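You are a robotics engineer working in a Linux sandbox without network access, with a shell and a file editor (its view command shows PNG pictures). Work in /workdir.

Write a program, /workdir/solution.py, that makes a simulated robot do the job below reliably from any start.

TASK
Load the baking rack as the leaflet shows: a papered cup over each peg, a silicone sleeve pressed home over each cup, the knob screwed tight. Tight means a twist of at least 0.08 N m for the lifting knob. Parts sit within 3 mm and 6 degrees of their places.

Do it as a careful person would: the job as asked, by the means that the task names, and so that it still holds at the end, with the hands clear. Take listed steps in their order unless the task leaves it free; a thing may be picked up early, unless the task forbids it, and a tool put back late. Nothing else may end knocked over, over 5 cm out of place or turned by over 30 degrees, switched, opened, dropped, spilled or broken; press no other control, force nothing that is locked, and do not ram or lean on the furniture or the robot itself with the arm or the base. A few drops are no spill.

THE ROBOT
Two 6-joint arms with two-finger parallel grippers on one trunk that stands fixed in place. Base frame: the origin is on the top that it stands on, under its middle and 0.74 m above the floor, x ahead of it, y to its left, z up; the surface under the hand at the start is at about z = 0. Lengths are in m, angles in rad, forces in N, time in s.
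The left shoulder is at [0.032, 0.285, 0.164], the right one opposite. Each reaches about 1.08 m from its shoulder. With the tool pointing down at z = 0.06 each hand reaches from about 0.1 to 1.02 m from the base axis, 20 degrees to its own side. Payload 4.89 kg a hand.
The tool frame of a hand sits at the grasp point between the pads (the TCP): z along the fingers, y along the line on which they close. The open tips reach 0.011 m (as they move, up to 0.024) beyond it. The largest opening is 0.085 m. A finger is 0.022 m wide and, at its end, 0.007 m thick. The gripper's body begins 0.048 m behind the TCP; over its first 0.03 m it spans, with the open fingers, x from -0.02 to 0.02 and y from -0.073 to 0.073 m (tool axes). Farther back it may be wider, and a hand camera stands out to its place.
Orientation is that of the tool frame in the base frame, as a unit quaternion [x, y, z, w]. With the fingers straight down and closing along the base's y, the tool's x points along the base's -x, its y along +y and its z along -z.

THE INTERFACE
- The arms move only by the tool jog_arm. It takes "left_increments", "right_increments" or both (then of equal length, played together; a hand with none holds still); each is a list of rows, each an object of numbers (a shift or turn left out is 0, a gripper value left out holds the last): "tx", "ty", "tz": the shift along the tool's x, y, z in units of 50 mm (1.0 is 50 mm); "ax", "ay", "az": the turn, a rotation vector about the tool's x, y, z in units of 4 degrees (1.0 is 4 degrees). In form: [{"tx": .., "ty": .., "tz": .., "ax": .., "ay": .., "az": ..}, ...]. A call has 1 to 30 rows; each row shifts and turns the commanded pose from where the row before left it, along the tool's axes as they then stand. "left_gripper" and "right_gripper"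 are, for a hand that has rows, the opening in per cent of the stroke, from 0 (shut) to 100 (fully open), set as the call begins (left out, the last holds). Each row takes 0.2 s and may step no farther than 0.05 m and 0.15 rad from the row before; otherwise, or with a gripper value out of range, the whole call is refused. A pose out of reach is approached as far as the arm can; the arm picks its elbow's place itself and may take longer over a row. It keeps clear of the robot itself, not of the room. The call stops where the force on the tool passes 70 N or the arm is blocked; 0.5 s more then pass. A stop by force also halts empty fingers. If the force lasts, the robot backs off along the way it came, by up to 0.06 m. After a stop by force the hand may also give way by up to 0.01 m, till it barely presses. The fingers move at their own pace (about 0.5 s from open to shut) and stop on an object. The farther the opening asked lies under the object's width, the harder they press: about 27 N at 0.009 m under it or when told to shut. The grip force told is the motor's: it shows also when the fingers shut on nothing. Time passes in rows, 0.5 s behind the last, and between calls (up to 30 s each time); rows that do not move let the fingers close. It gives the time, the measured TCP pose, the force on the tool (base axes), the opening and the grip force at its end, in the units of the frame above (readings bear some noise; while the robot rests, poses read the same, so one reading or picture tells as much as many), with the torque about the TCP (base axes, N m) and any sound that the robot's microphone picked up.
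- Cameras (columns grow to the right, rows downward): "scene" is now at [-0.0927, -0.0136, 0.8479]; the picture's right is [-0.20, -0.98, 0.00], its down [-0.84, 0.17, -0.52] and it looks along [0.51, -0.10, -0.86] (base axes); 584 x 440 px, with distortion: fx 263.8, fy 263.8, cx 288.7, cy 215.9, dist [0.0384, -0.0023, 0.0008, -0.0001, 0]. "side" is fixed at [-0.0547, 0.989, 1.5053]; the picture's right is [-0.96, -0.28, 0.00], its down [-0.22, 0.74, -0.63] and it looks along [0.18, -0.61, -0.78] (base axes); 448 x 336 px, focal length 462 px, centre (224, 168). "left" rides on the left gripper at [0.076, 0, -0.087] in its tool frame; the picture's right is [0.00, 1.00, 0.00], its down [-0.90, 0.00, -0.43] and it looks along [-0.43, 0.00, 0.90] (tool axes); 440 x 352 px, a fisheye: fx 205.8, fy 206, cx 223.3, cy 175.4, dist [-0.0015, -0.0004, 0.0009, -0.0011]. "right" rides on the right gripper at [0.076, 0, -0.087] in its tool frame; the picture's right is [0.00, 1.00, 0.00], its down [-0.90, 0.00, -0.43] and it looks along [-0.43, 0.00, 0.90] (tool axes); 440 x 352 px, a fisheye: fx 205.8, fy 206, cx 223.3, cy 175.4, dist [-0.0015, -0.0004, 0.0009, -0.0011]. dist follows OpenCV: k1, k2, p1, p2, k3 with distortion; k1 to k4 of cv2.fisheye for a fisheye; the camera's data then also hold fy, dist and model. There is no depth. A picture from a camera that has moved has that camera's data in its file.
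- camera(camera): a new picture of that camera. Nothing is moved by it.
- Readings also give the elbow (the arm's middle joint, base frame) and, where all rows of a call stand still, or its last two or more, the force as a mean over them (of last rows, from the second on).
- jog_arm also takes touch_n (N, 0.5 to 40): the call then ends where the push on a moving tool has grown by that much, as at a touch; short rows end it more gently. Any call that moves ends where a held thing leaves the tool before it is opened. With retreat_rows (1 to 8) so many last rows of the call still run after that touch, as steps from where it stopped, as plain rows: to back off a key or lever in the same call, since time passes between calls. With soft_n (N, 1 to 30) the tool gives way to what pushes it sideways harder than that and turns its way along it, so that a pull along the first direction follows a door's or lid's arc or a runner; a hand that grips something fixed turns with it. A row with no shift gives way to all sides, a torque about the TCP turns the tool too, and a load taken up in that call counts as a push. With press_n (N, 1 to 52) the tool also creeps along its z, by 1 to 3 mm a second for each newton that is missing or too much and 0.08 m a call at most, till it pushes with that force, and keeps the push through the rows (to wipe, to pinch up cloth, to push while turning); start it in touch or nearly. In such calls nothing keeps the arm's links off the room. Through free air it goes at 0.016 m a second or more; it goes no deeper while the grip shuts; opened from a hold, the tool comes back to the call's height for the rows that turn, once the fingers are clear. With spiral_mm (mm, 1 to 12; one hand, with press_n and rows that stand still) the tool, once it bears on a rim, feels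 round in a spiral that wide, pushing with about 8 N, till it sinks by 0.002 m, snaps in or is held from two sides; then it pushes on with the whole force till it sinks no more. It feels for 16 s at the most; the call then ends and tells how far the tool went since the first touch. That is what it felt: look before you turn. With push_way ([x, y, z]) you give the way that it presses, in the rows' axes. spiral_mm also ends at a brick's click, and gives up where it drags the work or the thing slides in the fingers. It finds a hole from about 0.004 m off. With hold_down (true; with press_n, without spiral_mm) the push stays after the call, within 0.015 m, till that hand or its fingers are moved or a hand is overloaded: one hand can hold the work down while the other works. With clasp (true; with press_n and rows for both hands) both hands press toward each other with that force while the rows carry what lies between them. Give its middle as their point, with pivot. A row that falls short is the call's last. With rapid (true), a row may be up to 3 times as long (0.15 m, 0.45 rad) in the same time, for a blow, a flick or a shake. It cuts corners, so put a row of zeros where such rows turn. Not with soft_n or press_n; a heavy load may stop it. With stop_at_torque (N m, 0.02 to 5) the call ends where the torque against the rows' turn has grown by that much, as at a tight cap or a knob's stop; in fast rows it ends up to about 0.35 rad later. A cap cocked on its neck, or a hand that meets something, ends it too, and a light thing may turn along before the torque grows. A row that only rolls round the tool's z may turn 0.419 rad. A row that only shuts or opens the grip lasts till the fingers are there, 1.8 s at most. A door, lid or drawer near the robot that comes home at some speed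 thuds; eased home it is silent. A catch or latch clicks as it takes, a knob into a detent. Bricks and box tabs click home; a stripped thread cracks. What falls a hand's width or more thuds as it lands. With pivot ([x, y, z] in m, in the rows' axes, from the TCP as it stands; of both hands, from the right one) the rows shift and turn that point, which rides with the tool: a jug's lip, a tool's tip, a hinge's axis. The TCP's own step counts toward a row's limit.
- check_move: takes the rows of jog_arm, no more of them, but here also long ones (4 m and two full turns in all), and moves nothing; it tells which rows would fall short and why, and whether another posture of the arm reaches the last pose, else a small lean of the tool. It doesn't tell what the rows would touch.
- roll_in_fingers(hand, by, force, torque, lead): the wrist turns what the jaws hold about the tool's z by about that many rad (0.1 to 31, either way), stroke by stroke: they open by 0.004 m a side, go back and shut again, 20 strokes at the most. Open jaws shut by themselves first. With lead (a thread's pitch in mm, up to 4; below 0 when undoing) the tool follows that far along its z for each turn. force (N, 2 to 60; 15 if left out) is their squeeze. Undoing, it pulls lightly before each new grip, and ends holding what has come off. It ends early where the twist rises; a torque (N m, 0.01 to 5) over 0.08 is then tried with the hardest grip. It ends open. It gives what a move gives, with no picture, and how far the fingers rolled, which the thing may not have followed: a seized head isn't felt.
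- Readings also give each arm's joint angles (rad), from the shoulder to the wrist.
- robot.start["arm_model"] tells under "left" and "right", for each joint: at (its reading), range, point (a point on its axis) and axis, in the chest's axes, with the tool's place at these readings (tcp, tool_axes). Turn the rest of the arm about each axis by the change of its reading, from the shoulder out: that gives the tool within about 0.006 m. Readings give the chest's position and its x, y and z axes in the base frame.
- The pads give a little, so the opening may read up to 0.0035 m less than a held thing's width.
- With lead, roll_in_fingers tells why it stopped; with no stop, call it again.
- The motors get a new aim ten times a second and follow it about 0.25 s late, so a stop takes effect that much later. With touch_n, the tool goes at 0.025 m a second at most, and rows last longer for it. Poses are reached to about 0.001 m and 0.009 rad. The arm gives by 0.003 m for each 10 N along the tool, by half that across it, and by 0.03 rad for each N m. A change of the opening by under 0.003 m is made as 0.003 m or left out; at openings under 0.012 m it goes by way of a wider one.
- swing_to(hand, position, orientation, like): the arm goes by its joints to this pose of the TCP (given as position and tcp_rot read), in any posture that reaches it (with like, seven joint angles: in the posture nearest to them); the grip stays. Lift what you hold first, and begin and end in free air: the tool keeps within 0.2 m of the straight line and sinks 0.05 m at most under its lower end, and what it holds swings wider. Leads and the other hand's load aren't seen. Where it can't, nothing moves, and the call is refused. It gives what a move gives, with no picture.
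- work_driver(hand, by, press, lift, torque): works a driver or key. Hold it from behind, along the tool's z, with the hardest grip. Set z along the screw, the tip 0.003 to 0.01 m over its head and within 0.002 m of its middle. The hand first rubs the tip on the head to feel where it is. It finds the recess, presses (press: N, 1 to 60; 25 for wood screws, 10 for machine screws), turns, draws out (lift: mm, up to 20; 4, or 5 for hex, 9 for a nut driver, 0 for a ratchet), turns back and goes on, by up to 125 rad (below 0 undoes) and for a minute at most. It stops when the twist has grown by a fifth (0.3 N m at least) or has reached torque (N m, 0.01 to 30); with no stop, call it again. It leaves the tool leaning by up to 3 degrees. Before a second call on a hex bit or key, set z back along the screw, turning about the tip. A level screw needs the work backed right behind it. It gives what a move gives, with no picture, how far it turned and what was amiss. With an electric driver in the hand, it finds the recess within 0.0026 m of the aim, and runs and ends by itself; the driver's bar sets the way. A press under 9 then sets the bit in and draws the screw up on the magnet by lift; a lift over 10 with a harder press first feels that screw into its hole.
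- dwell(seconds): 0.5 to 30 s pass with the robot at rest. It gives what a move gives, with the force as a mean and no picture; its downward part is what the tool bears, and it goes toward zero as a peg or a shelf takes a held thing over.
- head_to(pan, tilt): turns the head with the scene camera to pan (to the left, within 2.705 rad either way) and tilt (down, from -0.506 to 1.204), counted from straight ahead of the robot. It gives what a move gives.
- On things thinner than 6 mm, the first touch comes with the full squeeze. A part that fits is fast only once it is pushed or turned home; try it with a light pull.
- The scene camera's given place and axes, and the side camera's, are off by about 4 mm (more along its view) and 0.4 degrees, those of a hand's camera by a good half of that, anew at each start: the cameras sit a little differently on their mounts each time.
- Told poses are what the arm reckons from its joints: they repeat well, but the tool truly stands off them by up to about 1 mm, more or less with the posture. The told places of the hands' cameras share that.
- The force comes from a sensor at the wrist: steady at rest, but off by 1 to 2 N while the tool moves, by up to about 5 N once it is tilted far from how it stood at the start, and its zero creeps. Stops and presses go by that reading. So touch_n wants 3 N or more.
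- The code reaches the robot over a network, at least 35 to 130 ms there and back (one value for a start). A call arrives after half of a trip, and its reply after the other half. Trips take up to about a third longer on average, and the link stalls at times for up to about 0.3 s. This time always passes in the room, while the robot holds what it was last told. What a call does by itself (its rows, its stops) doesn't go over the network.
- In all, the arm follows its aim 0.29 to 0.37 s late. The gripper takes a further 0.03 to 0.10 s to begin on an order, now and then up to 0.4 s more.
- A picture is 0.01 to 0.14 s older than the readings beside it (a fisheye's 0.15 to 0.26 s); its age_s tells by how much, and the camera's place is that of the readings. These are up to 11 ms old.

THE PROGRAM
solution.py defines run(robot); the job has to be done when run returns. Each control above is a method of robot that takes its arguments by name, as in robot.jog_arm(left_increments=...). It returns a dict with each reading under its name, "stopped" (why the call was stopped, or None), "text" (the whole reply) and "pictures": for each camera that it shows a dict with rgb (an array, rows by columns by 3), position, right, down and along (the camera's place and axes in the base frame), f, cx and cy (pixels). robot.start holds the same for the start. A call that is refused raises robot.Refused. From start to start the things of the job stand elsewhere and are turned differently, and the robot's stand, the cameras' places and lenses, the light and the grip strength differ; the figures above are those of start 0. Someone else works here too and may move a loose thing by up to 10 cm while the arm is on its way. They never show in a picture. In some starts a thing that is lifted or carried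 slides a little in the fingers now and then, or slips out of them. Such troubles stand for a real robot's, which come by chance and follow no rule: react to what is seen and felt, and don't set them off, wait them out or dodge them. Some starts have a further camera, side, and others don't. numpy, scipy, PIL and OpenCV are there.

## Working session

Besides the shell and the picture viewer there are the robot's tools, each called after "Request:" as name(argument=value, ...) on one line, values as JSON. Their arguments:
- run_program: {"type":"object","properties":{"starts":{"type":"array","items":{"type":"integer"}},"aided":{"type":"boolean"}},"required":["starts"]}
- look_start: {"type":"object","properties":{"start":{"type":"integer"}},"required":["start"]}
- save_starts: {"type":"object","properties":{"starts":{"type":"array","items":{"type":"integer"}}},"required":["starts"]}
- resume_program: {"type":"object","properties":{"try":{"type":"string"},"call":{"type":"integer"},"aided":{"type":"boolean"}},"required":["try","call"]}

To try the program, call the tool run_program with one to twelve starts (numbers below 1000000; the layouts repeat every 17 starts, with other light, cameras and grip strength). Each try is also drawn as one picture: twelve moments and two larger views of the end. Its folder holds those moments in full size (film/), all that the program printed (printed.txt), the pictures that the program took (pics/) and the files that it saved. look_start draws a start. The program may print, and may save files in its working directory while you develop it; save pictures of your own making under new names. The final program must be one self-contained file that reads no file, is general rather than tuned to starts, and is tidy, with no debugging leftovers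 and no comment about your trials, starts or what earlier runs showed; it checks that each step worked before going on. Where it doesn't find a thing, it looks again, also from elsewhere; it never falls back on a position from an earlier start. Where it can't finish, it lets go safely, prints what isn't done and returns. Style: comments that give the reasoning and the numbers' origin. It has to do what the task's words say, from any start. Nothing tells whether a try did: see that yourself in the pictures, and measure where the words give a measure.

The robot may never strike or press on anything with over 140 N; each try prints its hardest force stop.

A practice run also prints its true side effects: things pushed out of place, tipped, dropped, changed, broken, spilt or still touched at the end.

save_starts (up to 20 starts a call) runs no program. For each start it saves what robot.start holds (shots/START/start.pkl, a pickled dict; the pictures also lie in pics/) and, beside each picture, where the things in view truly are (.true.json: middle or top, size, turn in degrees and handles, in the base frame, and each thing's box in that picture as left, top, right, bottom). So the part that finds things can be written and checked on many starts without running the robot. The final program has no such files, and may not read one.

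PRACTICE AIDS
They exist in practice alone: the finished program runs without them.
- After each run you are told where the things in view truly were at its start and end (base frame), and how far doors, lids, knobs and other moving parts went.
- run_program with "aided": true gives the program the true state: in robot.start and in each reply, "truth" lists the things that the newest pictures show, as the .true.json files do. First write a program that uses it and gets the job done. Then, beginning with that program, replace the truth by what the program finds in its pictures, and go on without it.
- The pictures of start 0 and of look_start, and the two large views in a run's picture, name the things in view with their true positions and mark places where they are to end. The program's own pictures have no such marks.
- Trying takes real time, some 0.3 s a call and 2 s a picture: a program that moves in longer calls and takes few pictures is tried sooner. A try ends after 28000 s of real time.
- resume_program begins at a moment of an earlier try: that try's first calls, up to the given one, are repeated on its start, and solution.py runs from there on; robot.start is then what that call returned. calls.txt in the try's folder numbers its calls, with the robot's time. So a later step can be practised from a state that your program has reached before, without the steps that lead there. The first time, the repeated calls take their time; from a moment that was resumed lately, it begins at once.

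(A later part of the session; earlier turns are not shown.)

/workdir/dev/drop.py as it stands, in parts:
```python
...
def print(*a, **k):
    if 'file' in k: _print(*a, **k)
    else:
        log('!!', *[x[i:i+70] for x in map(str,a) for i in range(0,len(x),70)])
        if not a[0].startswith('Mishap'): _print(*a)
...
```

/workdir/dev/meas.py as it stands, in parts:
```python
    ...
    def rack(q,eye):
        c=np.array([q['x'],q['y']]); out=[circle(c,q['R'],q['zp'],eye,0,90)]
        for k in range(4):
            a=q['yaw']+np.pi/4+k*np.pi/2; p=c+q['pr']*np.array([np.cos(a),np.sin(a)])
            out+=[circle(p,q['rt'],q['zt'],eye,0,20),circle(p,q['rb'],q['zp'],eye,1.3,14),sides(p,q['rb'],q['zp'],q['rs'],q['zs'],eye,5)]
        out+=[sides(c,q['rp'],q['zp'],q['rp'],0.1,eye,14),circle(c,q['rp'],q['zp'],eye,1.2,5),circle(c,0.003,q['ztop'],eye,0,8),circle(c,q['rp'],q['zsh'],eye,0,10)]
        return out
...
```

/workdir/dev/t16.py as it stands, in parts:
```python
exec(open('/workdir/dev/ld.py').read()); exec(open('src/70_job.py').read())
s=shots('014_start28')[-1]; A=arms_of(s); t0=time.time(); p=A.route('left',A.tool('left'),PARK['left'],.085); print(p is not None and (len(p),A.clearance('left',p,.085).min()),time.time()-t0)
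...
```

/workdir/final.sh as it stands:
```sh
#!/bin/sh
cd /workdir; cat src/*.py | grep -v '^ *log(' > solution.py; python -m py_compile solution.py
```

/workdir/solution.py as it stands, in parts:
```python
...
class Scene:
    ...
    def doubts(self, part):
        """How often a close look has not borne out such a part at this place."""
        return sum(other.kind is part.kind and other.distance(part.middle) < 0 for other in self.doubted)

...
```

```bash
cd /workdir && sed -n 1260,1660p solution.py
```

```text
        self.tight = False

    # ---- looking

    def look(self, hand):
        self.arms.rest()  # the picture is up to 0.26 s old, and the arm runs 0.37 s late
        picture = self.robot.camera(camera=hand)["pictures"][hand]
        shapes = robot_shapes({h: (self.arms.tool(h), self.arms.opening(h)) for h in HANDS})
        return View(picture, self.cameras[hand], shapes)

    def look_round(self, hand, lookouts):
        """Views from the lookouts on the hand's side; one that works alone adds those it can reach on the other."""
        views, own = [], 1 if hand == "left" else -1
        sides = (own,) if OTHER[hand] in self.arms.in_use else (own, -own)
        for side, (x, y, z, angle) in itertools.product(sides, lookouts):
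            at = pose([x, side * y, z], turn(UP, side * np.radians(angle)) @ DOWN)
            if self.planner.room(hand, at[None], STROKE)[0] > 0:
                self.arms.travel(hand, at, STROKE)
                views.append(self.look(hand))
        return views

    def look_at_rack(self, hand):
        """Three close views of the rack from different sides."""
        target, seen_from, views = self.scene.rack[:3, 3] + 0.065 * UP, [self.arms.tool(hand)], []
        for _ in range(3):
            at = self.planner.viewpoint(hand, target, STROKE, seen_from)
            if at is not None:
                self.arms.travel(hand, at, STROKE)
                seen_from.append(at)
            views.append(self.look(hand))
        return views

    def get_bearings(self):
        """Finds the board, the leaflet and the rack, calibrates the cameras and finds the parts."""
        arms, scene = self.arms, self.scene
        for hand in sorted(HANDS, key=lambda h: -abs(arms.tool(h)[1, 3])):  # the outer one makes room first
            arms.travel(hand, PARK[hand], STROKE)
        views = {hand: self.look_round(hand, LOOKOUTS[:2]) for hand in arms.in_turn()}
        glare = {hand: np.mean([view.glare[view.free > 0].mean() for view in views[hand]]) for hand in views}
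        arms.in_use = [hand for hand in views if glare[hand] <= max(MOST_GLARE, min(glare.values()))]
        for hand in arms.in_turn():
            for lookout in LOOKOUTS[2:] + [None]:
                scene.board, scene.leaflet = find_board(views[hand]), find_leaflet(views[hand])
                if scene.board is not None and scene.leaflet is not None and find_rack(views[hand], scene):
                    break
                if lookout is None:
                    raise Trouble("the board, the leaflet or the rack is not to be seen")
                views[hand] += self.look_round(hand, [lookout])
            views[hand] += self.look_at_rack(hand)  # the rack's known shape shows how the camera sits on the hand
            if not fit_rack(views[hand], scene, (5, 4, 3, 2, 1.5, 1.5), calibrate=True):
                raise Trouble("the rack was not where it had been seen")
        if not self.find_loose([view for hand in arms.in_use for view in views[hand]]):
            self.survey()

    def missing(self):
        """How many parts of each kind are not on the rack yet."""
        loads = self.scene.loads
        return {CUP: loads.count(PEG), SLEEVE: 4 - loads.count(SLEEVE), KNOB: loads.count(STUD)}

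    def find_loose(self, views):
        """Finds anew all that can be pushed about; True if no part is lacking or in doubt."""
        scene = self.scene
        scene.board, scene.leaflet = (frame if better is None else better for frame, better in
                                      ((scene.board, find_board(views)), (scene.leaflet, find_leaflet(views))))
        scene.loose, complete = find_parts(views, scene, self.missing())
        return complete

    def survey(self):
        """Looks over the top and at the rack anew; while parts are lacking, also from further places."""
        views = []
        for lookouts in (LOOKOUTS[:2], LOOKOUTS[2:4], LOOKOUTS[4:]):
            for hand in self.arms.in_turn():
                views += self.look_round(hand, lookouts)
            if fit_rack(views, self.scene) or find_rack(views, self.scene):
                views += self.read_rack()
                if self.find_loose(views):
                    return

    def read_rack(self):
        """Looks what is on each seat, since a part may have fallen into its place or out of it."""
        scene, views = self.scene, self.look_at_rack(self.arms.in_turn()[0])
        fit_rack(views, scene)
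        for seat in range(POST_SEAT + 1):
            part = None if seat in self.home else load_at(views, scene, seat)
            if part is not None:
                scene.loads[seat] = part.kind
        return views

    # ---- taking and putting

    def approach(self, part, plan):
        """Looks at a part closely from two sides, the second time from right before the grip, and plans anew."""
        scene, seen = self.scene, []
        for _ in range(4):
            hand, before = plan.hand, backed(plan.pick, STAND_OFF)
            seen = [(h, tool, view) for h, tool, view in seen if h == hand and gap(tool, before)[1] > 0.6][-1:]
            aside = None if seen else self.planner.viewpoint(hand, part.middle, plan.grip.opening, [before])
            for at in [before] if aside is None else [aside, before]:
                self.arms.travel(hand, at, plan.grip.opening)
                seen.append((hand, at, self.look(hand)))
            views = [view for _, _, view in seen]
            found, score = Sighting(views, scene, part.kind).best_at(part.middle)
            still_there, judged = Sighting(views[-1:], scene, part.kind).contrast(found)
            least = FAINT if scene.doubts(part) else SEEN  # it has been looked for anew, and found here again
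            if score < least or (judged[0] > 0.3 and still_there[0] < least - 0.2):
                scene.doubted.append(part)
                raise Trouble(f"the {part.kind.name} is not where it was seen")
            part.foot, part.axis = found.foot, found.axis
            plan = self.planner.plan(part)
            if plan is None:
                raise Trouble(f"there is no way to take the {part.kind.name} as it lies")
            distance, angle = gap(self.arms.tool(hand), backed(plan.pick, STAND_OFF))
            if plan.hand == hand and distance < 0.04 and angle < 0.6:
                return plan
        self.arms.travel(plan.hand, backed(plan.pick, STAND_OFF), plan.grip.opening)
        return plan

    def close_on(self, hand, grip, at):
        """Goes in along the tool, feeling the way, and shuts; backs out if the part is not there as planned."""
        arms = self.arms
        arms.straight(hand, backed(at, 0.045), grip.opening)
        stopped = arms.straight(hand, at, step=0.005, touch_n=TOUCH + 1)
        try:
            if not stopped or gap(arms.tool(hand), at)[0] > 0.003:
                arms.check_arrival(hand, at, stopped)
            arms.grip(hand, 0.0)
            leeway = 0.03 if grip.kind is SLEEVE and not grip.fits else 0.008  # a sleeve squashes more or less
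            if not 0.6 * grip.width < arms.opening(hand) < grip.width + leeway:
                raise Trouble(f"the fingers shut to {1000 * arms.opening(hand):.0f} mm on the {grip.kind.name}")
        except (Trouble, self.robot.Refused):
            self.let_go(hand, grip.opening)
            raise

    def let_go(self, hand, opening):
        self.arms.held[hand] = None
        self.arms.grip(hand, opening)
        self.arms.straight(hand, backed(self.arms.tool(hand), STAND_OFF))

    def hover(self, hand, grip, place, seat):
        """Holds the part over its goal and looks how it lies in the fingers now, and where the rack is.
        Gives the tool's pose for putting it there."""
        arms, scene = self.arms, self.scene
        goal, rise = arms.held[hand].moved(place), 0.04 if seat is None else scene.loads[seat].height + 0.02
        arms.travel(hand, shifted(place, rise * UP))
        view, tool = self.look(hand), arms.tool(hand)
        part = self.in_hand(view, grip, arms.held[hand].moved(tool), tool)
        arms.held[hand] = part.moved(np.linalg.inv(tool))
        if seat is not None:
            if not fit_rack([view], scene, hidden_by=[part]):
                arms.straight(hand, shifted(tool, 0.1 * UP))
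                find_rack([view, self.look(hand)], scene)
                raise Trouble("the rack is not where it was seen")
            goal = Part(grip.kind, scene.rack_parts()[seat].foot, UP)
        place = aligned(tool, arms.held[hand], goal)
        arms.straight(hand, shifted(place, rise * UP))
        return place

    @staticmethod
    def in_hand(view, grip, part, tool):
        """The held part as the picture shows it; it may have slid by 2 cm. One picture tells a cup's or the knob's
        place to about 2 mm and 4 degrees only, worse than the grip does, so there a lesser change is ignored."""
        if grip.kind is SLEEVE and not grip.fits:  # squashed, a sleeve has no shape to go by
            return part
        fits = []
        for slide in (0.0, 0.007, -0.007, 0.014, 0.021):
            guess = part.moved(pose(-slide * UP, np.eye(3)))
            frame = pose(guess.middle, tool[:3, :3])
            motion, found = fit([view], edges_of([guess]), frame, IN_HAND[grip.kind], (8, 6, 4, 3, 2, 2))
            fits.append((found - 0.1 * bool(slide), guess.moved(motion)))
        found, seen = max(fits, key=lambda result: result[0])
        slid = np.linalg.norm(seen.foot - part.foot) > 0.0035 or angle_between(seen.axis, part.axis) > np.radians(6)
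        return seen if found > 0.4 and (slid or grip.kind is SLEEVE) else part

    def lower(self, hand, place, beyond=0.005):
        """Lowers the tool until it feels a touch; gives how far over the pose that was, or None for no touch."""
        arms, lowest, stopped = self.arms, shifted(place, -beyond * UP), None
        if arms.tool(hand)[2, 3] > place[2, 3] + 0.012:
            stopped = arms.straight(hand, shifted(place, 0.008 * UP), step=0.004, touch_n=TOUCH)
        stopped = stopped or arms.straight(hand, lowest, step=0.0012, touch_n=TOUCH)
        if stopped:
            return arms.tool(hand)[2, 3] - place[2, 3]
        arms.check_arrival(hand, lowest, None)
        return None

    def set_down(self, hand, grip, place):
        place = self.hover(hand, grip, place, None)
        self.lower(hand, place, beyond=0.008)
        part = self.arms.held[hand].moved(self.arms.tool(hand))
        self.let_go(hand, grip.opening)
        self.scene.loose.append(part)

    def move_part(self, part, plan):
        """Takes a loose part and puts it on the rack, or where it can be taken better."""
        plan, arms = self.approach(part, plan), self.arms
        hand, grip = plan.hand, plan.grip
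        self.close_on(hand, grip, plan.pick)
        self.scene.loose.remove(part)
        arms.held[hand] = grip.held
        try:
            arms.straight(hand, shifted(plan.pick, 0.04 * UP), step=0.01)
            if plan.seat is None:
                self.set_down(hand, grip, plan.place)
            else:
                {CUP: self.fit_cup, SLEEVE: self.fit_sleeve, KNOB: self.fit_knob}[part.kind](plan)
        except (Trouble, self.robot.Refused):
            self.put_aside(hand, grip)
            raise

    def put_aside(self, hand, grip):
        """Sets down what a hand still holds: on the board, or else on whatever is under it."""
        arms = self.arms
        if arms.held[hand] is None:
            return
        part = arms.held[hand].moved(arms.tool(hand))
        way = self.planner.to_board(hand, grip, part) or self.planner.to_board(hand, grip, part, any_spot=True)
        try:
            if way:
                self.set_down(hand, grip, way[1])
        finally:
            if arms.held[hand] is not None:
                self.lower(hand, shifted(arms.tool(hand), -arms.held[hand].moved(arms.tool(hand)).middle[2] * UP))
                self.let_go(hand, grip.opening)

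    # ---- the leaflet's steps

    def confirm(self, hand, seat, kind):
        """Looks whether a part sits at its seat, and where the rack is now; gives the part as seen."""
        scene, views = self.scene, [self.look(hand)]
        scene.loads[seat] = kind
        for again in (True, False):
            part = load_at(views, scene, seat) if fit_rack(views, scene) else None
            if part is not None and part.kind is kind:
                return part
            views += self.look_at_rack(hand) if again else []
        scene.loads[seat] = GOES_OVER[kind]
        raise Trouble(f"the {kind.name} is not to be seen in its place")

    def fit_cup(self, plan):
        hand = plan.hand
        place = self.hover(hand, plan.grip, plan.place, plan.seat)
        over = self.lower(hand, place)
        if over is not None and over > 0.012:  # lower than that, the peg is well inside and guides it home
            self.arms.straight(hand, shifted(place, 0.05 * UP))
            raise Trouble(f"the cup stuck {1000 * over:.0f} mm over its seat")
        self.let_go(hand, plan.grip.opening)
        self.confirm(hand, plan.seat, CUP)

    def fit_sleeve(self, plan):
        """Lowers the sleeve until the finger inside it meets the cup's top; from there it drops by itself."""
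        hand, arms = plan.hand, self.arms
        place = self.hover(hand, plan.grip, plan.place, plan.seat)
        tips = place[2, 3] - fingertip(plan.grip.width)
        over = self.lower(hand, shifted(place, (PLATE_TOP + CUP.height - tips) * UP))
        if over is None or over > 0.008:
            arms.straight(hand, shifted(place, 0.075 * UP))
            raise Trouble("the sleeve did not go over the cup as it should")
        self.let_go(hand, 0.018)
        self.scene.loads[plan.seat] = SLEEVE

    def take_seated(self, seat, grip):
        """Brings a hand over a part on the rack and makes sure of it. Gives the hand and its pose for the grip."""
        part = self.scene.rack_parts()[seat]
        ways = [(cost + wait, hand, at) for wait, hand in enumerate(self.arms.in_turn())
                for cost, at in self.planner.picks(hand, part, grip)[:1]]
        if not ways:
            raise Trouble(f"no room to grip the {part.kind.name} on the rack")
        _, hand, at = min(ways, key=lambda way: way[0])
        self.arms.travel(hand, backed(at, STAND_OFF), grip.opening)
        self.confirm(hand, seat, part.kind)
        return hand, shifted(at, self.scene.rack_parts()[seat].foot - part.foot)

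    def press_sleeve(self, seat):
        arms = self.arms
        hand, at = self.take_seated(seat, SLEEVE_PRESS)
        arms.travel(hand, backed(at, STAND_OFF), SLEEVE_PRESS.opening)
        arms.heard = ""
        self.close_on(hand, SLEEVE_PRESS, at)
        for force in (22, 32):  # it snaps home at 12 to 18 N; one that bears 32 N in silence was home already
            if "snap" not in arms.heard:
                arms.jog(hand, [{}] * 8, press_n=force)
        pressed = "snap" in arms.heard or arms.state[hand + "_contact_force"][2] > 26
        self.let_go(hand, SLEEVE_PRESS.opening)
        if not pressed:
            raise Trouble("a sleeve could not be pressed home")
        self.confirm(hand, seat, SLEEVE)
        self.home.add(seat)

    def fit_knob(self, plan):
        """Feels for the stud, which lets the knob sink 3 mm lower than a miss does, and starts the thread."""
        hand, arms = plan.hand, self.arms
        start, sweep = self.planner.sweep(hand, plan.place)
        place = self.hover(hand, plan.grip, start, plan.seat)
        if angle_between(place[:3, 2], -UP) > 0.02 or np.linalg.norm(place[:2, 3] - self.scene.rack[:2, 3]) > 0.002:
            raise Trouble("the knob has slid in the fingers")
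        misses = []
        for offset in PROBES:
            at = shifted(place, place[:3, :2] @ offset + 0.006 * UP)  # where the thread begins
            arms.straight(hand, shifted(at, 0.010 * UP))
            over = self.lower(hand, at)
            if over is not None and misses and over < np.median(misses) - 0.0017:
                break
            misses += [] if over is None else [over]
            arms.straight(hand, shifted(arms.tool(hand), 0.006 * UP))
        else:
            raise Trouble("the knob's hole did not find the stud")
        arms.held[hand] = None
        self.scene.loads[POST_SEAT] = KNOB
        self.stroke(hand, sweep)
        self.let_go(hand, plan.grip.opening)

    def stroke(self, hand, angle):
        """Turns the knob clockwise, pressing so that the thread takes and the rack stays; True if it met a twist."""
        stopped = self.arms.jog(hand, roll_rows(angle, 0.19), press_n=12, stop_at_torque=0.1)
        return bool(stopped)

    def snug(self, hand, zero):
        """Turns on by 2 degrees at a time until the wrist holds the twist wanted. The stop of a stroke
        will not do for that: the wrist swings back from it and loosens the knob by some 13 degrees."""
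        for _ in range(int(SNUG_ROOM / np.radians(2))):
            self.arms.jog(hand, [{"az": 0.5}], press_n=12)
            if self.arms.state[hand + "_torque"][2] - zero > TIGHT:
                return True
        return False

    def screw_knob(self):
        arms = self.arms
        hand, at = self.take_seated(POST_SEAT, KNOB_TURN)
        at, sweep = self.planner.sweep(hand, at)
        arms.travel(hand, backed(at, STAND_OFF), KNOB_TURN.opening)
        zero = arms.state[hand + "_torque"][2]
        self.close_on(hand, KNOB_TURN, at)
        for _ in range(int(60 / (sweep - SNUG_ROOM))):  # the thread takes about 37 rad
            tight = self.stroke(hand, sweep - SNUG_ROOM) and self.snug(hand, zero)
            arms.grip(hand, KNOB_TURN.opening)
            if tight:
                break
            rolled = MIRROR[hand][1] * (joints_for(hand, arms.tool(hand))[0] - joints_for(hand, at)[0])[5]
            arms.jog(hand, roll_rows(-rolled, 0.4))
            arms.straight(hand, at)  # pressing has left the tool lower
            arms.grip(hand, 0.0)
        self.let_go(hand, KNOB_TURN.opening)
        knob = self.confirm(hand, POST_SEAT, KNOB)
        if not tight or knob.foot[2] > POST_TOP + 0.003:
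            raise Trouble("the knob did not screw down")
        self.tight = True

    # ---- all of it

    def undone(self):
        cups, sleeves = self.scene.loads.count(PEG), 4 - len(self.home)
        steps = {f"{cups} of the cups not on a peg": cups, f"{sleeves} of the sleeves not pressed home": sleeves,
                 "the knob not screwed tight": not self.tight}
        return [step for step, left in steps.items() if left]

    def next_step(self):
        scene = self.scene
        for seat in range(4):
            if scene.loads[seat] is SLEEVE and seat not in self.home:
                return self.press_sleeve(seat)
        if scene.loads == [SLEEVE] * 4 + [KNOB]:
            return self.screw_knob()
        kind = next(kind for kind, count in self.missing().items() if count)
        parts = [part for part in scene.loose if part.kind is kind]
        # Upright ones near the rack go first, which makes room for the awkward ones.
        for part in sorted(parts, key=lambda p: (scene.doubts(p), np.linalg.norm(p.middle - scene.rack[:3, 3]) + p.tilt)):
            plan = self.planner.plan(part)
            if plan is not None:
                return self.move_part(part, plan)
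        raise Trouble(f"no loose {kind.name} is {'within reach' if parts else 'to be seen'}")

    def work(self):
        """Does step after step; after any mishap it first looks where everything is now."""
        step = look = self.get_bearings
        for _ in range(MOST_STEPS):
            try:
                step()
                step, look = self.next_step, self.survey
            except (Trouble, self.robot.Refused) as trouble:
                print(f"Mishap: {trouble}.")
                step = look
            if not self.undone():
                return

    def withdraw(self):
        for hand in self.arms.in_turn():
            try:
                self.arms.travel(hand, PARK[hand], STROKE)
            except (Trouble, self.robot.Refused) as trouble:
                print(f"Could not park: {trouble}.")


def run(robot):
    job = Job(robot)
    job.work()
    job.withdraw()
    print("Not done: " + "; ".join(job.undone()) + "." if job.undone() else "The rack is loaded.")
```

```bash
cd /workdir && python - <<'E'
import re
f='src/70_job.py'
s=open(f).read()
a="""        parts = [part for part in scene.loose if part.kind is kind]
        # Upright ones near the rack go first, which makes room for the awkward ones.
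        for part in sorted(parts, key=lambda p: (scene.doubts(p), np.linalg.norm(p.middle - scene.rack[:3, 3]) + p.tilt)):
"""
b="""        parts = [part for part in scene.loose if part.kind is kind]
        # Upright ones near the rack go first, which makes room for the awkward ones.
        parts.sort(key=lambda part: (scene.doubts(part), np.linalg.norm(part.middle - scene.rack[:3, 3]) + part.tilt))
        for part in parts:
"""
assert a in s
open(f,'w').write(s.replace(a,b))
E
./final.sh; grep -n '.\{121,\}' solution.py; grep -n 'log(' solution.py; python - <<'E'
import ast,re,collections
src=open('/workdir/solution.py').read()
t=ast.parse(src)
names=set()
for n in ast.walk(t):
    if isinstance(n,(ast.FunctionDef,ast.ClassDef)): names.add(n.name)
    if isinstance(n,ast.Name) and isinstance(n.ctx,ast.Store): names.add(n.id)
    if isinstance(n,ast.Attribute) and isinstance(n.ctx,ast.Store): names.add(n.attr)
    if isinstance(n,ast.arg): names.add(n.arg)
for n in sorted(names):
    if len(re.findall(r'\b'+n+r'\b',src))<2: print('once',n)
E
cp solution.py dev/final_v2.py
```

```text
434:        red, green, blue = np.moveaxis(np.log(rgb + 8), -1, 0)
```

Request:
run_program(starts=[1012,1013,1014,1015,1016,1017,1018,1019,1020,1021,1022,1023])

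```text
start 1012: the program ran to its end; ended at 3599 s after 1976 calls; force stops 0; side effects: none; picture: runs/032_start1012/film.png
truly, at the start (base frame, m): papered shot cup middle [0.155, 0.198, 0.019], turned -100.0 degrees; papered shot cup middle [0.454, 0.203, 0.028], turned 79.0 degrees; papered shot cup middle [0.334, 0.317, 0.039], turned -22.0 degrees; papered shot cup middle [0.37, 0.145, 0.039], turned 127.0 degrees; silicone sleeve middle [0.382, -0.165, 0.037], turned 85.0 degrees; silicone sleeve middle [0.344, -0.309, 0.037], turned -37.0 degrees; silicone sleeve middle [0.257, -0.349, 0.032], turned -29.0 degrees; silicone sleeve middle [0.458, -0.179, 0.026], turned 178.0 degrees; lifting knob middle [0.15, -0.109, 0.011], turned -106.0 degrees; baking rack leaflet middle [0.617, 0.01, 0.133], turned -89.0 degrees
truly, at the end (base frame, m): papered shot cup middle [0.273, -0.037, 0.048], turned -69.0 degrees; papered shot cup middle [0.273, 0.039, 0.048], turned 35.0 degrees; papered shot cup middle [0.349, -0.038, 0.048], turned -67.0 degrees; papered shot cup middle [0.349, 0.039, 0.048], turned 52.0 degrees; silicone sleeve middle [0.349, -0.038, 0.046], turned 17.0 degrees; silicone sleeve middle [0.349, 0.039, 0.046], turned 7.0 degrees; silicone sleeve middle [0.273, 0.039, 0.046], turned 69.0 degrees; silicone sleeve middle [0.273, -0.037, 0.046], turned -62.0 degrees; lifting knob middle [-0.07, -0.51, 0.016], turned 78.0 degrees; baking rack leaflet middle [0.617, 0.01, 0.133], turned -89.0 degrees
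Mishap: the cup stuck 15 mm over its seat.
Mishap: the knob slipped out of the right hand.
Mishap: no loose knob is to be seen.
Mishap: no loose knob is to be seen.
Mishap: no loose knob is to be seen.
Mishap: no loose knob is to be seen.
Mishap: no loose knob is to be seen.
Mishap: no loose knob is to be seen.
Mishap: no loose knob is to be seen.
Mishap: no loose knob is to be seen.
Mishap: no loose knob is to be seen.
Mishap: no loose knob is to be seen.
Mishap: no loose knob is to be seen.
Mishap: no loose knob is to be seen.
Mishap: no loose knob is to be seen.
Mishap: no loose knob is to be seen.
Mishap: no loose knob is to be seen.
Mishap: no loose knob is to be seen.
Mishap: no loose knob is to be seen.
Mishap: no loose knob is to be seen.
Mishap: no loose knob is to be seen.
Mishap: no loose knob is to be seen.
Mishap: no loose knob is to be seen.
Mishap: no loose knob is to be seen.
Mishap: no loose knob is to be seen.
Mishap: no loose knob is to be seen.
Mishap: no loose knob is to be seen.
Mishap: no loose knob is to be seen.
Not done: the knob not screwed tight.

start 1013: the program ran to its end; ended at 648 s after 366 calls; force stops 0; side effects: none; picture: runs/032_start1013/film.png
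truly, at the start (base frame, m): papered shot cup middle [0.41, 0.215, 0.039], turned -102.0 degrees; papered shot cup middle [0.38, 0.303, 0.039], turned -93.0 degrees; papered shot cup middle [0.358, -0.078, 0.039], turned 110.0 degrees; papered shot cup middle [0.169, 0.231, 0.032], turned 151.0 degrees; silicone sleeve middle [0.17, -0.199, 0.031], turned -40.0 degrees; silicone sleeve middle [0.258, -0.307, 0.026], turned -178.0 degrees; silicone sleeve middle [0.456, -0.134, 0.026], turned 78.0 degrees; silicone sleeve middle [0.385, -0.319, 0.026], turned 77.0 degrees; lifting knob middle [0.248, -0.116, 0.022], turned -118.0 degrees; baking rack leaflet middle [0.613, 0.047, 0.133], turned -91.0 degrees; baking rack middle [0.31, 0.05, 0.061], turned -90.0 degrees; baking work board middle [0.31, 0.05, 0.006], turned -90.0 degrees
truly, at the end (base frame, m): papered shot cup middle [0.35, 0.086, 0.048], turned -41.0 degrees; papered shot cup middle [0.275, 0.088, 0.048], turned 179.0 degrees; papered shot cup middle [0.349, 0.01, 0.048], turned 79.0 degrees; papered shot cup middle [0.273, 0.012, 0.048], turned 78.0 degrees; silicone sleeve middle [0.275, 0.088, 0.046], turned 81.0 degrees; silicone sleeve middle [0.273, 0.012, 0.046], turned -51.0 degrees; silicone sleeve middle [0.349, 0.01, 0.046], turned 19.0 degrees; silicone sleeve middle [0.35, 0.086, 0.046], turned 168.0 degrees; lifting knob middle [0.311, 0.05, 0.112], turned -31.0 degrees; baking rack leaflet middle [0.613, 0.047, 0.133], turned -91.0 degrees
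Mishap: the cup slipped out of the left hand.
The rack is loaded.

start 1014: the program ran to its end; ended at 846 s after 467 calls; force stops 0; side effects: none; picture: runs/032_start1014/film.png
truly, at the start (base frame, m): papered shot cup middle [0.405, 0.105, 0.019], turned -86.0 degrees; papered shot cup middle [0.146, 0.186, 0.039], turned 36.0 degrees; papered shot cup middle [0.352, 0.263, 0.039], turned -161.0 degrees; papered shot cup middle [0.271, 0.272, 0.039], turned -175.0 degrees; silicone sleeve middle [0.408, -0.282, 0.026], turned -84.0 degrees; silicone sleeve middle [0.31, -0.198, 0.037], turned 62.0 degrees; silicone sleeve middle [0.27, -0.288, 0.037], turned 100.0 degrees; silicone sleeve middle [0.173, -0.325, 0.037], turned 46.0 degrees; lifting knob middle [0.152, -0.205, 0.022], turned -63.0 degrees; baking rack leaflet middle [0.527, -0.024, 0.133], turned -91.0 degrees
truly, at the end (base frame, m): papered shot cup middle [0.222, -0.085, 0.048], turned -113.0 degrees; papered shot cup middle [0.223, -0.009, 0.048], turned 22.0 degrees; papered shot cup middle [0.298, -0.085, 0.048], turned 64.0 degrees; papered shot cup middle [0.298, -0.009, 0.048], turned 79.0 degrees; silicone sleeve middle [0.298, -0.009, 0.046], turned -136.0 degrees; silicone sleeve middle [0.298, -0.085, 0.046], turned 5.0 degrees; silicone sleeve middle [0.223, -0.009, 0.046], turned 137.0 degrees; silicone sleeve middle [0.222, -0.085, 0.046], turned 85.0 degrees; lifting knob middle [0.26, -0.048, 0.112], turned -94.0 degrees; baking rack leaflet middle [0.527, -0.024, 0.133], turned -91.0 degrees
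Mishap: the knob slipped out of the right hand.
Mishap: the knob slipped out of the right hand.
Mishap: the knob has slid in the fingers.
The rack is loaded.

start 1015: the program ran to its end; ended at 600 s after 339 calls; force stops 0; side effects: none; picture: runs/032_start1015/film.png
truly, at the start (base frame, m): papered shot cup middle [0.409, 0.248, 0.039], turned -132.0 degrees; papered shot cup middle [0.258, 0.421, 0.039], turned 153.0 degrees; papered shot cup middle [0.244, 0.339, 0.039], turned -68.0 degrees; papered shot cup middle [0.36, 0.415, 0.039], turned -47.0 degrees; silicone sleeve middle [0.333, -0.16, 0.037], turned -152.0 degrees; silicone sleeve middle [0.451, -0.035, 0.031], turned 120.0 degrees; silicone sleeve middle [0.231, -0.054, 0.037], turned -36.0 degrees; silicone sleeve middle [0.235, -0.205, 0.037], turned 106.0 degrees; lifting knob middle [0.306, -0.249, 0.011], turned -76.0 degrees; baking rack leaflet middle [0.615, 0.045, 0.133], turned -87.0 degrees; baking rack middle [0.31, 0.1, 0.061], turned -90.0 degrees; baking work board middle [0.31, 0.1, 0.006], turned -90.0 degrees
truly, at the end (base frame, m): papered shot cup middle [0.348, 0.136, 0.048], turned -74.0 degrees; papered shot cup middle [0.271, 0.063, 0.048], turned 49.0 degrees; papered shot cup middle [0.272, 0.136, 0.048], turned 115.0 degrees; papered shot cup middle [0.348, 0.062, 0.048], turned -122.0 degrees; silicone sleeve middle [0.348, 0.062, 0.046], turned -174.0 degrees; silicone sleeve middle [0.348, 0.136, 0.046], turned 167.0 degrees; silicone sleeve middle [0.271, 0.063, 0.046], turned -19.0 degrees; silicone sleeve middle [0.272, 0.136, 0.046], turned -156.0 degrees; lifting knob middle [0.31, 0.1, 0.112], turned 46.0 degrees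; baking rack leaflet middle [0.615, 0.045, 0.133], turned -87.0 degrees
Mishap: the sleeve is not where it was seen.
The rack is loaded.

start 1016: the program ran to its end; ended at 662 s after 368 calls; force stops 0; side effects: none; picture: runs/032_start1016/film.png
truly, at the start (base frame, m): papered shot cup middle [0.175, 0.361, 0.033], turned 78.0 degrees; papered shot cup middle [0.421, 0.271, 0.039], turned 174.0 degrees; papered shot cup middle [0.452, 0.002, 0.032], turned 124.0 degrees; papered shot cup middle [0.331, 0.382, 0.039], turned -146.0 degrees; silicone sleeve middle [0.356, -0.281, 0.026], turned 177.0 degrees; silicone sleeve middle [0.219, -0.243, 0.033], turned -32.0 degrees; silicone sleeve middle [0.178, -0.034, 0.032], turned -16.0 degrees; silicone sleeve middle [0.438, -0.122, 0.033], turned -97.0 degrees; lifting knob middle [0.26, -0.032, 0.022], turned 67.0 degrees; baking rack leaflet middle [0.615, 0.057, 0.133], turned -90.0 degrees; baking rack middle [0.31, 0.1, 0.061], turned -90.0 degrees; baking work board middle [0.31, 0.1, 0.006], turned -90.0 degrees
truly, at the end (base frame, m): papered shot cup middle [0.273, 0.062, 0.048], turned 25.0 degrees; papered shot cup middle [0.349, 0.137, 0.048], turned -141.0 degrees; papered shot cup middle [0.347, 0.061, 0.048], turned 74.0 degrees; papered shot cup middle [0.273, 0.137, 0.048], turned 66.0 degrees; silicone sleeve middle [0.273, 0.062, 0.046], turned -128.0 degrees; silicone sleeve middle [0.349, 0.137, 0.046], turned 94.0 degrees; silicone sleeve middle [0.273, 0.137, 0.046], turned -18.0 degrees; silicone sleeve middle [0.347, 0.061, 0.046], turned -125.0 degrees; lifting knob middle [0.31, 0.1, 0.112], turned 179.0 degrees; baking rack leaflet middle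 [0.615, 0.057, 0.133], turned -90.0 degrees
Mishap: the fingers shut to 0 mm on the cup.
The rack is loaded.

start 1017: the program ran to its end; ended at 638 s after 348 calls; force stops 0; side effects: none; picture: runs/032_start1017/film.png
truly, at the start (base frame, m): papered shot cup middle [0.391, 0.313, 0.039], turned -104.0 degrees; papered shot cup middle [0.158, 0.208, 0.019], turned 97.0 degrees; papered shot cup middle [0.29, 0.191, 0.039], turned -53.0 degrees; papered shot cup middle [0.281, 0.328, 0.039], turned -162.0 degrees; silicone sleeve middle [0.174, -0.258, 0.032], turned -144.0 degrees; silicone sleeve middle [0.45, -0.222, 0.031], turned -176.0 degrees; silicone sleeve middle [0.309, -0.175, 0.037], turned -31.0 degrees; silicone sleeve middle [0.446, -0.129, 0.032], turned -78.0 degrees; lifting knob middle [0.27, -0.315, 0.022], turned -155.0 degrees; baking rack leaflet middle [0.603, -0.022, 0.133], turned -90.0 degrees; baking rack middle [0.31, 0.0, 0.061], turned -90.0 degrees; baking work board middle [0.31, 0.0, 0.006], turned -90.0 degrees
truly, at the end (base frame, m): papered shot cup middle [0.349, 0.037, 0.048], turned 137.0 degrees; papered shot cup middle [0.349, -0.038, 0.048], turned -1.0 degrees; papered shot cup middle [0.273, 0.039, 0.048], turned -68.0 degrees; papered shot cup middle [0.273, -0.038, 0.048], turned 140.0 degrees; silicone sleeve middle [0.273, 0.039, 0.046], turned -109.0 degrees; silicone sleeve middle [0.349, 0.037, 0.046], turned -116.0 degrees; silicone sleeve middle [0.273, -0.038, 0.046], turned -14.0 degrees; silicone sleeve middle [0.349, -0.038, 0.046], turned -108.0 degrees; lifting knob middle [0.31, 0.0, 0.112], turned 38.0 degrees; baking rack leaflet middle [0.603, -0.022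, 0.133], turned -90.0 degrees
The rack is loaded.

start 1018: the program ran to its end; ended at 801 s after 445 calls; force stops 0; side effects: none; picture: runs/032_start1018/film.png
truly, at the start (base frame, m): papered shot cup middle [0.283, 0.311, 0.039], turned 1.0 degrees; papered shot cup middle [0.46, 0.077, 0.028], turned 66.0 degrees; papered shot cup middle [0.148, 0.234, 0.019], turned 59.0 degrees; papered shot cup middle [0.334, 0.139, 0.039], turned 118.0 degrees; silicone sleeve middle [0.406, -0.277, 0.037], turned -75.0 degrees; silicone sleeve middle [0.306, -0.398, 0.026], turned -178.0 degrees; silicone sleeve middle [0.172, -0.168, 0.031], turned 55.0 degrees; silicone sleeve middle [0.313, -0.181, 0.037], turned 11.0 degrees; lifting knob middle [0.44, -0.174, 0.013], turned 57.0 degrees; baking rack leaflet middle [0.604, 0.029, 0.133], turned -90.0 degrees; baking rack middle [0.31, 0.0, 0.061], turned -90.0 degrees
truly, at the end (base frame, m): papered shot cup middle [0.272, 0.04, 0.048], turned -33.0 degrees; papered shot cup middle [0.348, -0.036, 0.048], turned 7.0 degrees; papered shot cup middle [0.272, -0.037, 0.048], turned 110.0 degrees; papered shot cup middle [0.348, 0.04, 0.048], turned 43.0 degrees; silicone sleeve middle [0.348, -0.036, 0.046], turned -114.0 degrees; silicone sleeve middle [0.272, 0.04, 0.046], turned -55.0 degrees; silicone sleeve middle [0.348, 0.04, 0.046], turned -3.0 degrees; silicone sleeve middle [0.272, -0.037, 0.046], turned 15.0 degrees; lifting knob middle [0.31, 0.001, 0.112], turned -113.0 degrees; baking rack leaflet middle [0.604, 0.029, 0.133], turned -90.0 degrees
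Mishap: the cup slipped out of the left hand.
Mishap: the sleeve slipped out of the right hand.
Mishap: the sleeve slipped out of the right hand.
The rack is loaded.

start 1019: the program ran to its end; ended at 667 s after 383 calls; force stops 0; side effects: none; picture: runs/032_start1019/film.png
truly, at the start (base frame, m): papered shot cup middle [0.45, 0.008, 0.033], turned 109.0 degrees; papered shot cup middle [0.318, 0.417, 0.039], turned 5.0 degrees; papered shot cup middle [0.471, 0.298, 0.019], turned 69.0 degrees; papered shot cup middle [0.359, 0.243, 0.039], turned 170.0 degrees; silicone sleeve middle [0.17, -0.031, 0.031], turned -113.0 degrees; silicone sleeve middle [0.363, -0.194, 0.037], turned -107.0 degrees; silicone sleeve middle [0.238, -0.199, 0.037], turned -100.0 degrees; silicone sleeve middle [0.452, -0.103, 0.026], turned 95.0 degrees; lifting knob middle [0.321, -0.273, 0.011], turned 48.0 degrees; baking rack leaflet middle [0.595, 0.112, 0.133], turned -90.0 degrees; baking rack middle [0.31, 0.1, 0.061], turned -90.0 degrees; baking work board middle [0.31, 0.1, 0.006], turned -90.0 degrees
truly, at the end (base frame, m): papered shot cup middle [0.349, 0.063, 0.048], turned 66.0 degrees; papered shot cup middle [0.271, 0.137, 0.048], turned -146.0 degrees; papered shot cup middle [0.271, 0.063, 0.048], turned -111.0 degrees; papered shot cup middle [0.347, 0.138, 0.048], turned -129.0 degrees; silicone sleeve middle [0.347, 0.138, 0.046], turned 140.0 degrees; silicone sleeve middle [0.271, 0.063, 0.046], turned 6.0 degrees; silicone sleeve middle [0.271, 0.137, 0.046], turned -10.0 degrees; silicone sleeve middle [0.349, 0.063, 0.046], turned -161.0 degrees; lifting knob middle [0.31, 0.1, 0.112], turned 169.0 degrees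; baking rack leaflet middle [0.595, 0.112, 0.133], turned -90.0 degrees
Mishap: the knob slipped out of the right hand.
The rack is loaded.

start 1020: the program ran to its end; ended at 724 s after 416 calls; force stops 0; side effects: none; picture: runs/032_start1020/film.png
truly, at the start (base frame, m): papered shot cup middle [0.206, 0.29, 0.039], turned 83.0 degrees; papered shot cup middle [0.173, 0.187, 0.033], turned 163.0 degrees; papered shot cup middle [0.35, 0.322, 0.039], turned -124.0 degrees; papered shot cup middle [0.337, 0.241, 0.039], turned -60.0 degrees; silicone sleeve middle [0.24, -0.15, 0.037], turned -170.0 degrees; silicone sleeve middle [0.452, -0.087, 0.026], turned -127.0 degrees; silicone sleeve middle [0.33, -0.358, 0.026], turned -92.0 degrees; silicone sleeve middle [0.446, -0.268, 0.032], turned 160.0 degrees; lifting knob middle [0.231, -0.347, 0.011], turned -10.0 degrees; baking rack leaflet middle [0.618, -0.069, 0.133], turned -91.0 degrees; baking rack middle [0.31, 0.0, 0.061], turned -90.0 degrees; baking work board middle [0.31, 0.0, 0.006], turned -90.0 degrees
truly, at the end (base frame, m): papered shot cup middle [0.271, 0.037, 0.048], turned -45.0 degrees; papered shot cup middle [0.272, -0.038, 0.048], turned 58.0 degrees; papered shot cup middle [0.346, -0.039, 0.048], turned -151.0 degrees; papered shot cup middle [0.347, 0.037, 0.048], turned -135.0 degrees; silicone sleeve middle [0.272, -0.038, 0.046], turned 121.0 degrees; silicone sleeve middle [0.346, -0.039, 0.046], turned -67.0 degrees; silicone sleeve middle [0.347, 0.037, 0.046], turned -17.0 degrees; silicone sleeve middle [0.271, 0.037, 0.046], turned 160.0 degrees; lifting knob middle [0.309, -0.001, 0.112], turned -94.0 degrees; baking rack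 leaflet middle [0.618, -0.069, 0.133], turned -91.0 degrees
Mishap: the cup slipped out of the left hand.
Mishap: the knob slipped out of the left hand.
The rack is loaded.

start 1021: the program ran to its end; ended at 724 s after 395 calls; force stops 0; side effects: none; picture: runs/032_start1021/film.png
truly, at the start (base frame, m): papered shot cup middle [0.3, 0.227, 0.039], turned 119.0 degrees; papered shot cup middle [0.457, 0.262, 0.028], turned -97.0 degrees; papered shot cup middle [0.368, 0.3, 0.039], turned -157.0 degrees; papered shot cup middle [0.241, 0.312, 0.039], turned -160.0 degrees; silicone sleeve middle [0.438, -0.172, 0.033], turned 145.0 degrees; silicone sleeve middle [0.181, -0.24, 0.033], turned -147.0 degrees; silicone sleeve middle [0.4, -0.276, 0.037], turned 129.0 degrees; silicone sleeve middle [0.274, -0.135, 0.037], turned -114.0 degrees; lifting knob middle [0.173, -0.147, 0.011], turned -61.0 degrees; baking rack leaflet middle [0.61, 0.099, 0.133], turned -87.0 degrees; baking rack middle [0.31, 0.05, 0.061], turned -90.0 degrees; baking work board middle [0.31, 0.05, 0.006], turned -90.0 degrees
truly, at the end (base frame, m): papered shot cup middle [0.272, 0.09, 0.048], turned 89.0 degrees; papered shot cup middle [0.347, 0.012, 0.048], turned -143.0 degrees; papered shot cup middle [0.347, 0.089, 0.048], turned -114.0 degrees; papered shot cup middle [0.27, 0.013, 0.048], turned 111.0 degrees; silicone sleeve middle [0.347, 0.089, 0.046], turned 156.0 degrees; silicone sleeve middle [0.272, 0.09, 0.046], turned -156.0 degrees; silicone sleeve middle [0.347, 0.012, 0.046], turned 83.0 degrees; silicone sleeve middle [0.27, 0.013, 0.046], turned -117.0 degrees; lifting knob middle [0.31, 0.05, 0.112], turned -135.0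 degrees; baking rack leaflet middle [0.61, 0.099, 0.133], turned -87.0 degrees
Mishap: the cup slipped out of the left hand.
Mishap: the sleeve is not where it was seen.
The rack is loaded.

start 1022: the program ran to its end; ended at 3670 s after 2028 calls; force stops 0; side effects: none; picture: runs/032_start1022/film.png
truly, at the start (base frame, m): papered shot cup middle [0.47, 0.253, 0.032], turned 82.0 degrees; papered shot cup middle [0.347, 0.318, 0.039], turned -68.0 degrees; papered shot cup middle [0.31, 0.142, 0.039], turned -156.0 degrees; papered shot cup middle [0.247, 0.259, 0.039], turned -139.0 degrees; silicone sleeve middle [0.411, -0.129, 0.037], turned 169.0 degrees; silicone sleeve middle [0.419, -0.24, 0.037], turned 70.0 degrees; silicone sleeve middle [0.233, -0.316, 0.037], turned -57.0 degrees; silicone sleeve middle [0.207, -0.21, 0.037], turned -118.0 degrees; lifting knob middle [0.324, -0.342, 0.014], turned 43.0 degrees; baking rack leaflet middle [0.597, 0.057, 0.133], turned -86.0 degrees; baking rack middle [0.31, 0.0, 0.061], turned -90.0 degrees; baking work board middle [0.31, 0.0, 0.006], turned -90.0 degrees
truly, at the end (base frame, m): papered shot cup middle [0.272, -0.037, 0.048], turned 170.0 degrees; papered shot cup middle [0.349, -0.037, 0.048], turned -113.0 degrees; papered shot cup middle [0.348, 0.039, 0.048], turned 128.0 degrees; papered shot cup middle [0.272, 0.037, 0.048], turned 102.0 degrees; silicone sleeve middle [0.349, -0.037, 0.046], turned -88.0 degrees; silicone sleeve middle [0.348, 0.039, 0.046], turned 96.0 degrees; silicone sleeve middle [0.272, 0.037, 0.046], turned 100.0 degrees; silicone sleeve middle [0.272, -0.037, 0.046], turned -134.0 degrees; lifting knob middle [0.24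, -0.628, 0.016], turned 91.0 degrees; baking rack leaflet middle [0.597, 0.057, 0.133], turned -86.0 degrees
Mishap: the knob slipped out of the right hand.
Mishap: no loose knob is to be seen.
Mishap: no loose knob is to be seen.
Mishap: no loose knob is to be seen.
Mishap: no loose knob is to be seen.
Mishap: no loose knob is to be seen.
Mishap: no loose knob is to be seen.
Mishap: no loose knob is to be seen.
Mishap: no loose knob is to be seen.
Mishap: no loose knob is to be seen.
Mishap: no loose knob is to be seen.
Mishap: no loose knob is to be seen.
Mishap: no loose knob is to be seen.
Mishap: no loose knob is to be seen.
Mishap: no loose knob is to be seen.
Mishap: no loose knob is to be seen.
Mishap: no loose knob is to be seen.
Mishap: no loose knob is to be seen.
Mishap: no loose knob is to be seen.
Mishap: no loose knob is to be seen.
Mishap: no loose knob is to be seen.
Mishap: no loose knob is to be seen.
Mishap: no loose knob is to be seen.
Mishap: no loose knob is to be seen.
Mishap: no loose knob is to be seen.
Mishap: no loose knob is to be seen.
Mishap: no loose knob is to be seen.
Mishap: no loose knob is to be seen.
Mishap: no loose knob is to be seen.
Not done: the knob not screwed tight.

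start 1023: the program ran to its end; ended at 651 s after 341 calls; force stops 0; side effects: none; picture: runs/032_start1023/film.png
truly, at the start (base frame, m): papered shot cup middle [0.358, 0.246, 0.039], turned -111.0 degrees; papered shot cup middle [0.294, 0.414, 0.039], turned -51.0 degrees; papered shot cup middle [0.102, 0.275, 0.019], turned 92.0 degrees; papered shot cup middle [0.371, 0.327, 0.039], turned 170.0 degrees; silicone sleeve middle [0.346, -0.202, 0.037], turned -5.0 degrees; silicone sleeve middle [0.235, -0.275, 0.026], turned 90.0 degrees; silicone sleeve middle [0.328, -0.052, 0.037], turned 114.0 degrees; silicone sleeve middle [0.168, -0.041, 0.037], turned -167.0 degrees; lifting knob middle [0.214, -0.19, 0.022], turned 79.0 degrees; baking rack leaflet middle [0.531, 0.132, 0.133], turned -96.0 degrees
truly, at the end (base frame, m): papered shot cup middle [0.298, 0.138, 0.048], turned 172.0 degrees; papered shot cup middle [0.298, 0.062, 0.048], turned -109.0 degrees; papered shot cup middle [0.221, 0.064, 0.048], turned -11.0 degrees; papered shot cup middle [0.222, 0.139, 0.048], turned -130.0 degrees; silicone sleeve middle [0.298, 0.138, 0.046], turned 19.0 degrees; silicone sleeve middle [0.222, 0.139, 0.046], turned 92.0 degrees; silicone sleeve middle [0.298, 0.062, 0.046], turned -152.0 degrees; silicone sleeve middle [0.221, 0.064, 0.046], turned -95.0 degrees; lifting knob middle [0.26, 0.101, 0.112], turned -39.0 degrees; baking rack leaflet middle [0.531, 0.132, 0.133], turned -96.0 degrees
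The rack is loaded.
```

```bash
cd /workdir && ls runs/032_start1012 | head; for s in 1012 1014 1019 1020 1022; do echo == $s; grep -n 'left the tool' runs/032_start$s/calls.txt | cut -c1-400; done; head -c 1500 runs/032_start1012/calls.txt
```

```text
calls.txt
film
film.png
pics
printed.txt
solution.py
== 1012
== 1014
== 1019
== 1020
== 1022
1 1.3 s jog_arm
2 2.9 s jog_arm
3 5.0 s jog_arm
4 6.1 s dwell
5 6.2 s camera
6 8.4 s jog_arm
7 9.5 s dwell
8 9.6 s camera
9 12.8 s jog_arm
10 15.0 s jog_arm
11 16.1 s dwell
12 16.3 s camera
13 18.6 s jog_arm
14 19.7 s dwell
15 19.8 s camera
16 23.4 s jog_arm
17 24.5 s dwell
18 24.6 s camera
19 26.9 s jog_arm
20 28.1 s dwell
21 28.2 s camera
22 30.0 s jog_arm
23 31.1 s dwell
24 31.2 s camera
25 37.1 s jog_arm
26 40.7 s jog_arm
27 41.8 s dwell
28 41.9 s camera
29 45.7 s jog_arm
30 46.8 s dwell
31 46.9 s camera
32 49.3 s jog_arm
33 50.4 s dwell
34 50.5 s camera
35 72.8 s jog_arm
36 73.9 s dwell
37 74.0 s camera
38 77.8 s jog_arm
39 78.9 s dwell
40 79.0 s camera
41 81.2 s jog_arm
42 83.9 s jog_arm
43 85.6 s jog_arm
44 87.1 s jog_arm
45 90.7 s jog_arm
46 91.8 s dwell
47 91.9 s camera
48 92.9 s jog_arm
49 95.8 s jog_arm
50 98.3 s jog_arm
51 99.4 s jog_arm
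52 100.9 s jog_arm
53 102.0 s dwell
54 102.1 s camera
55 105.5 s jog_arm
56 106.6 s dwell
57 106.7 s camera
58 110.5 s jog_arm
59 111.6 s dwell
60 111.8 s camera
61 113.7 s jog_arm
62 116.2 s jog_arm
63 117.9 s jog_arm
64 119.5 s jog_arm
65 122.9 s jog_arm
66 124.0 s dwell
67 124.1 s camera
68 125.2 s jog_arm
69 128.1 s jog_arm
70 130.5 s jog_arm
71 131.6 s jog_arm
72 133.1 s jog_arm
73 134.2 s dwell
74 134.3 s camera
75 137.7 s jog_arm
76 138.9 s dwell
77 139.0 s camera
78 142.7 s jog_arm
79 143.8 s dwell
80 143.9 s camera
81 145.8 s jog_arm
82 148.5 s jog_arm
83 150.2 s jog_arm
84 151.8 s jog_arm
85 155.5 s jog_arm
86 156.6 s dw
```

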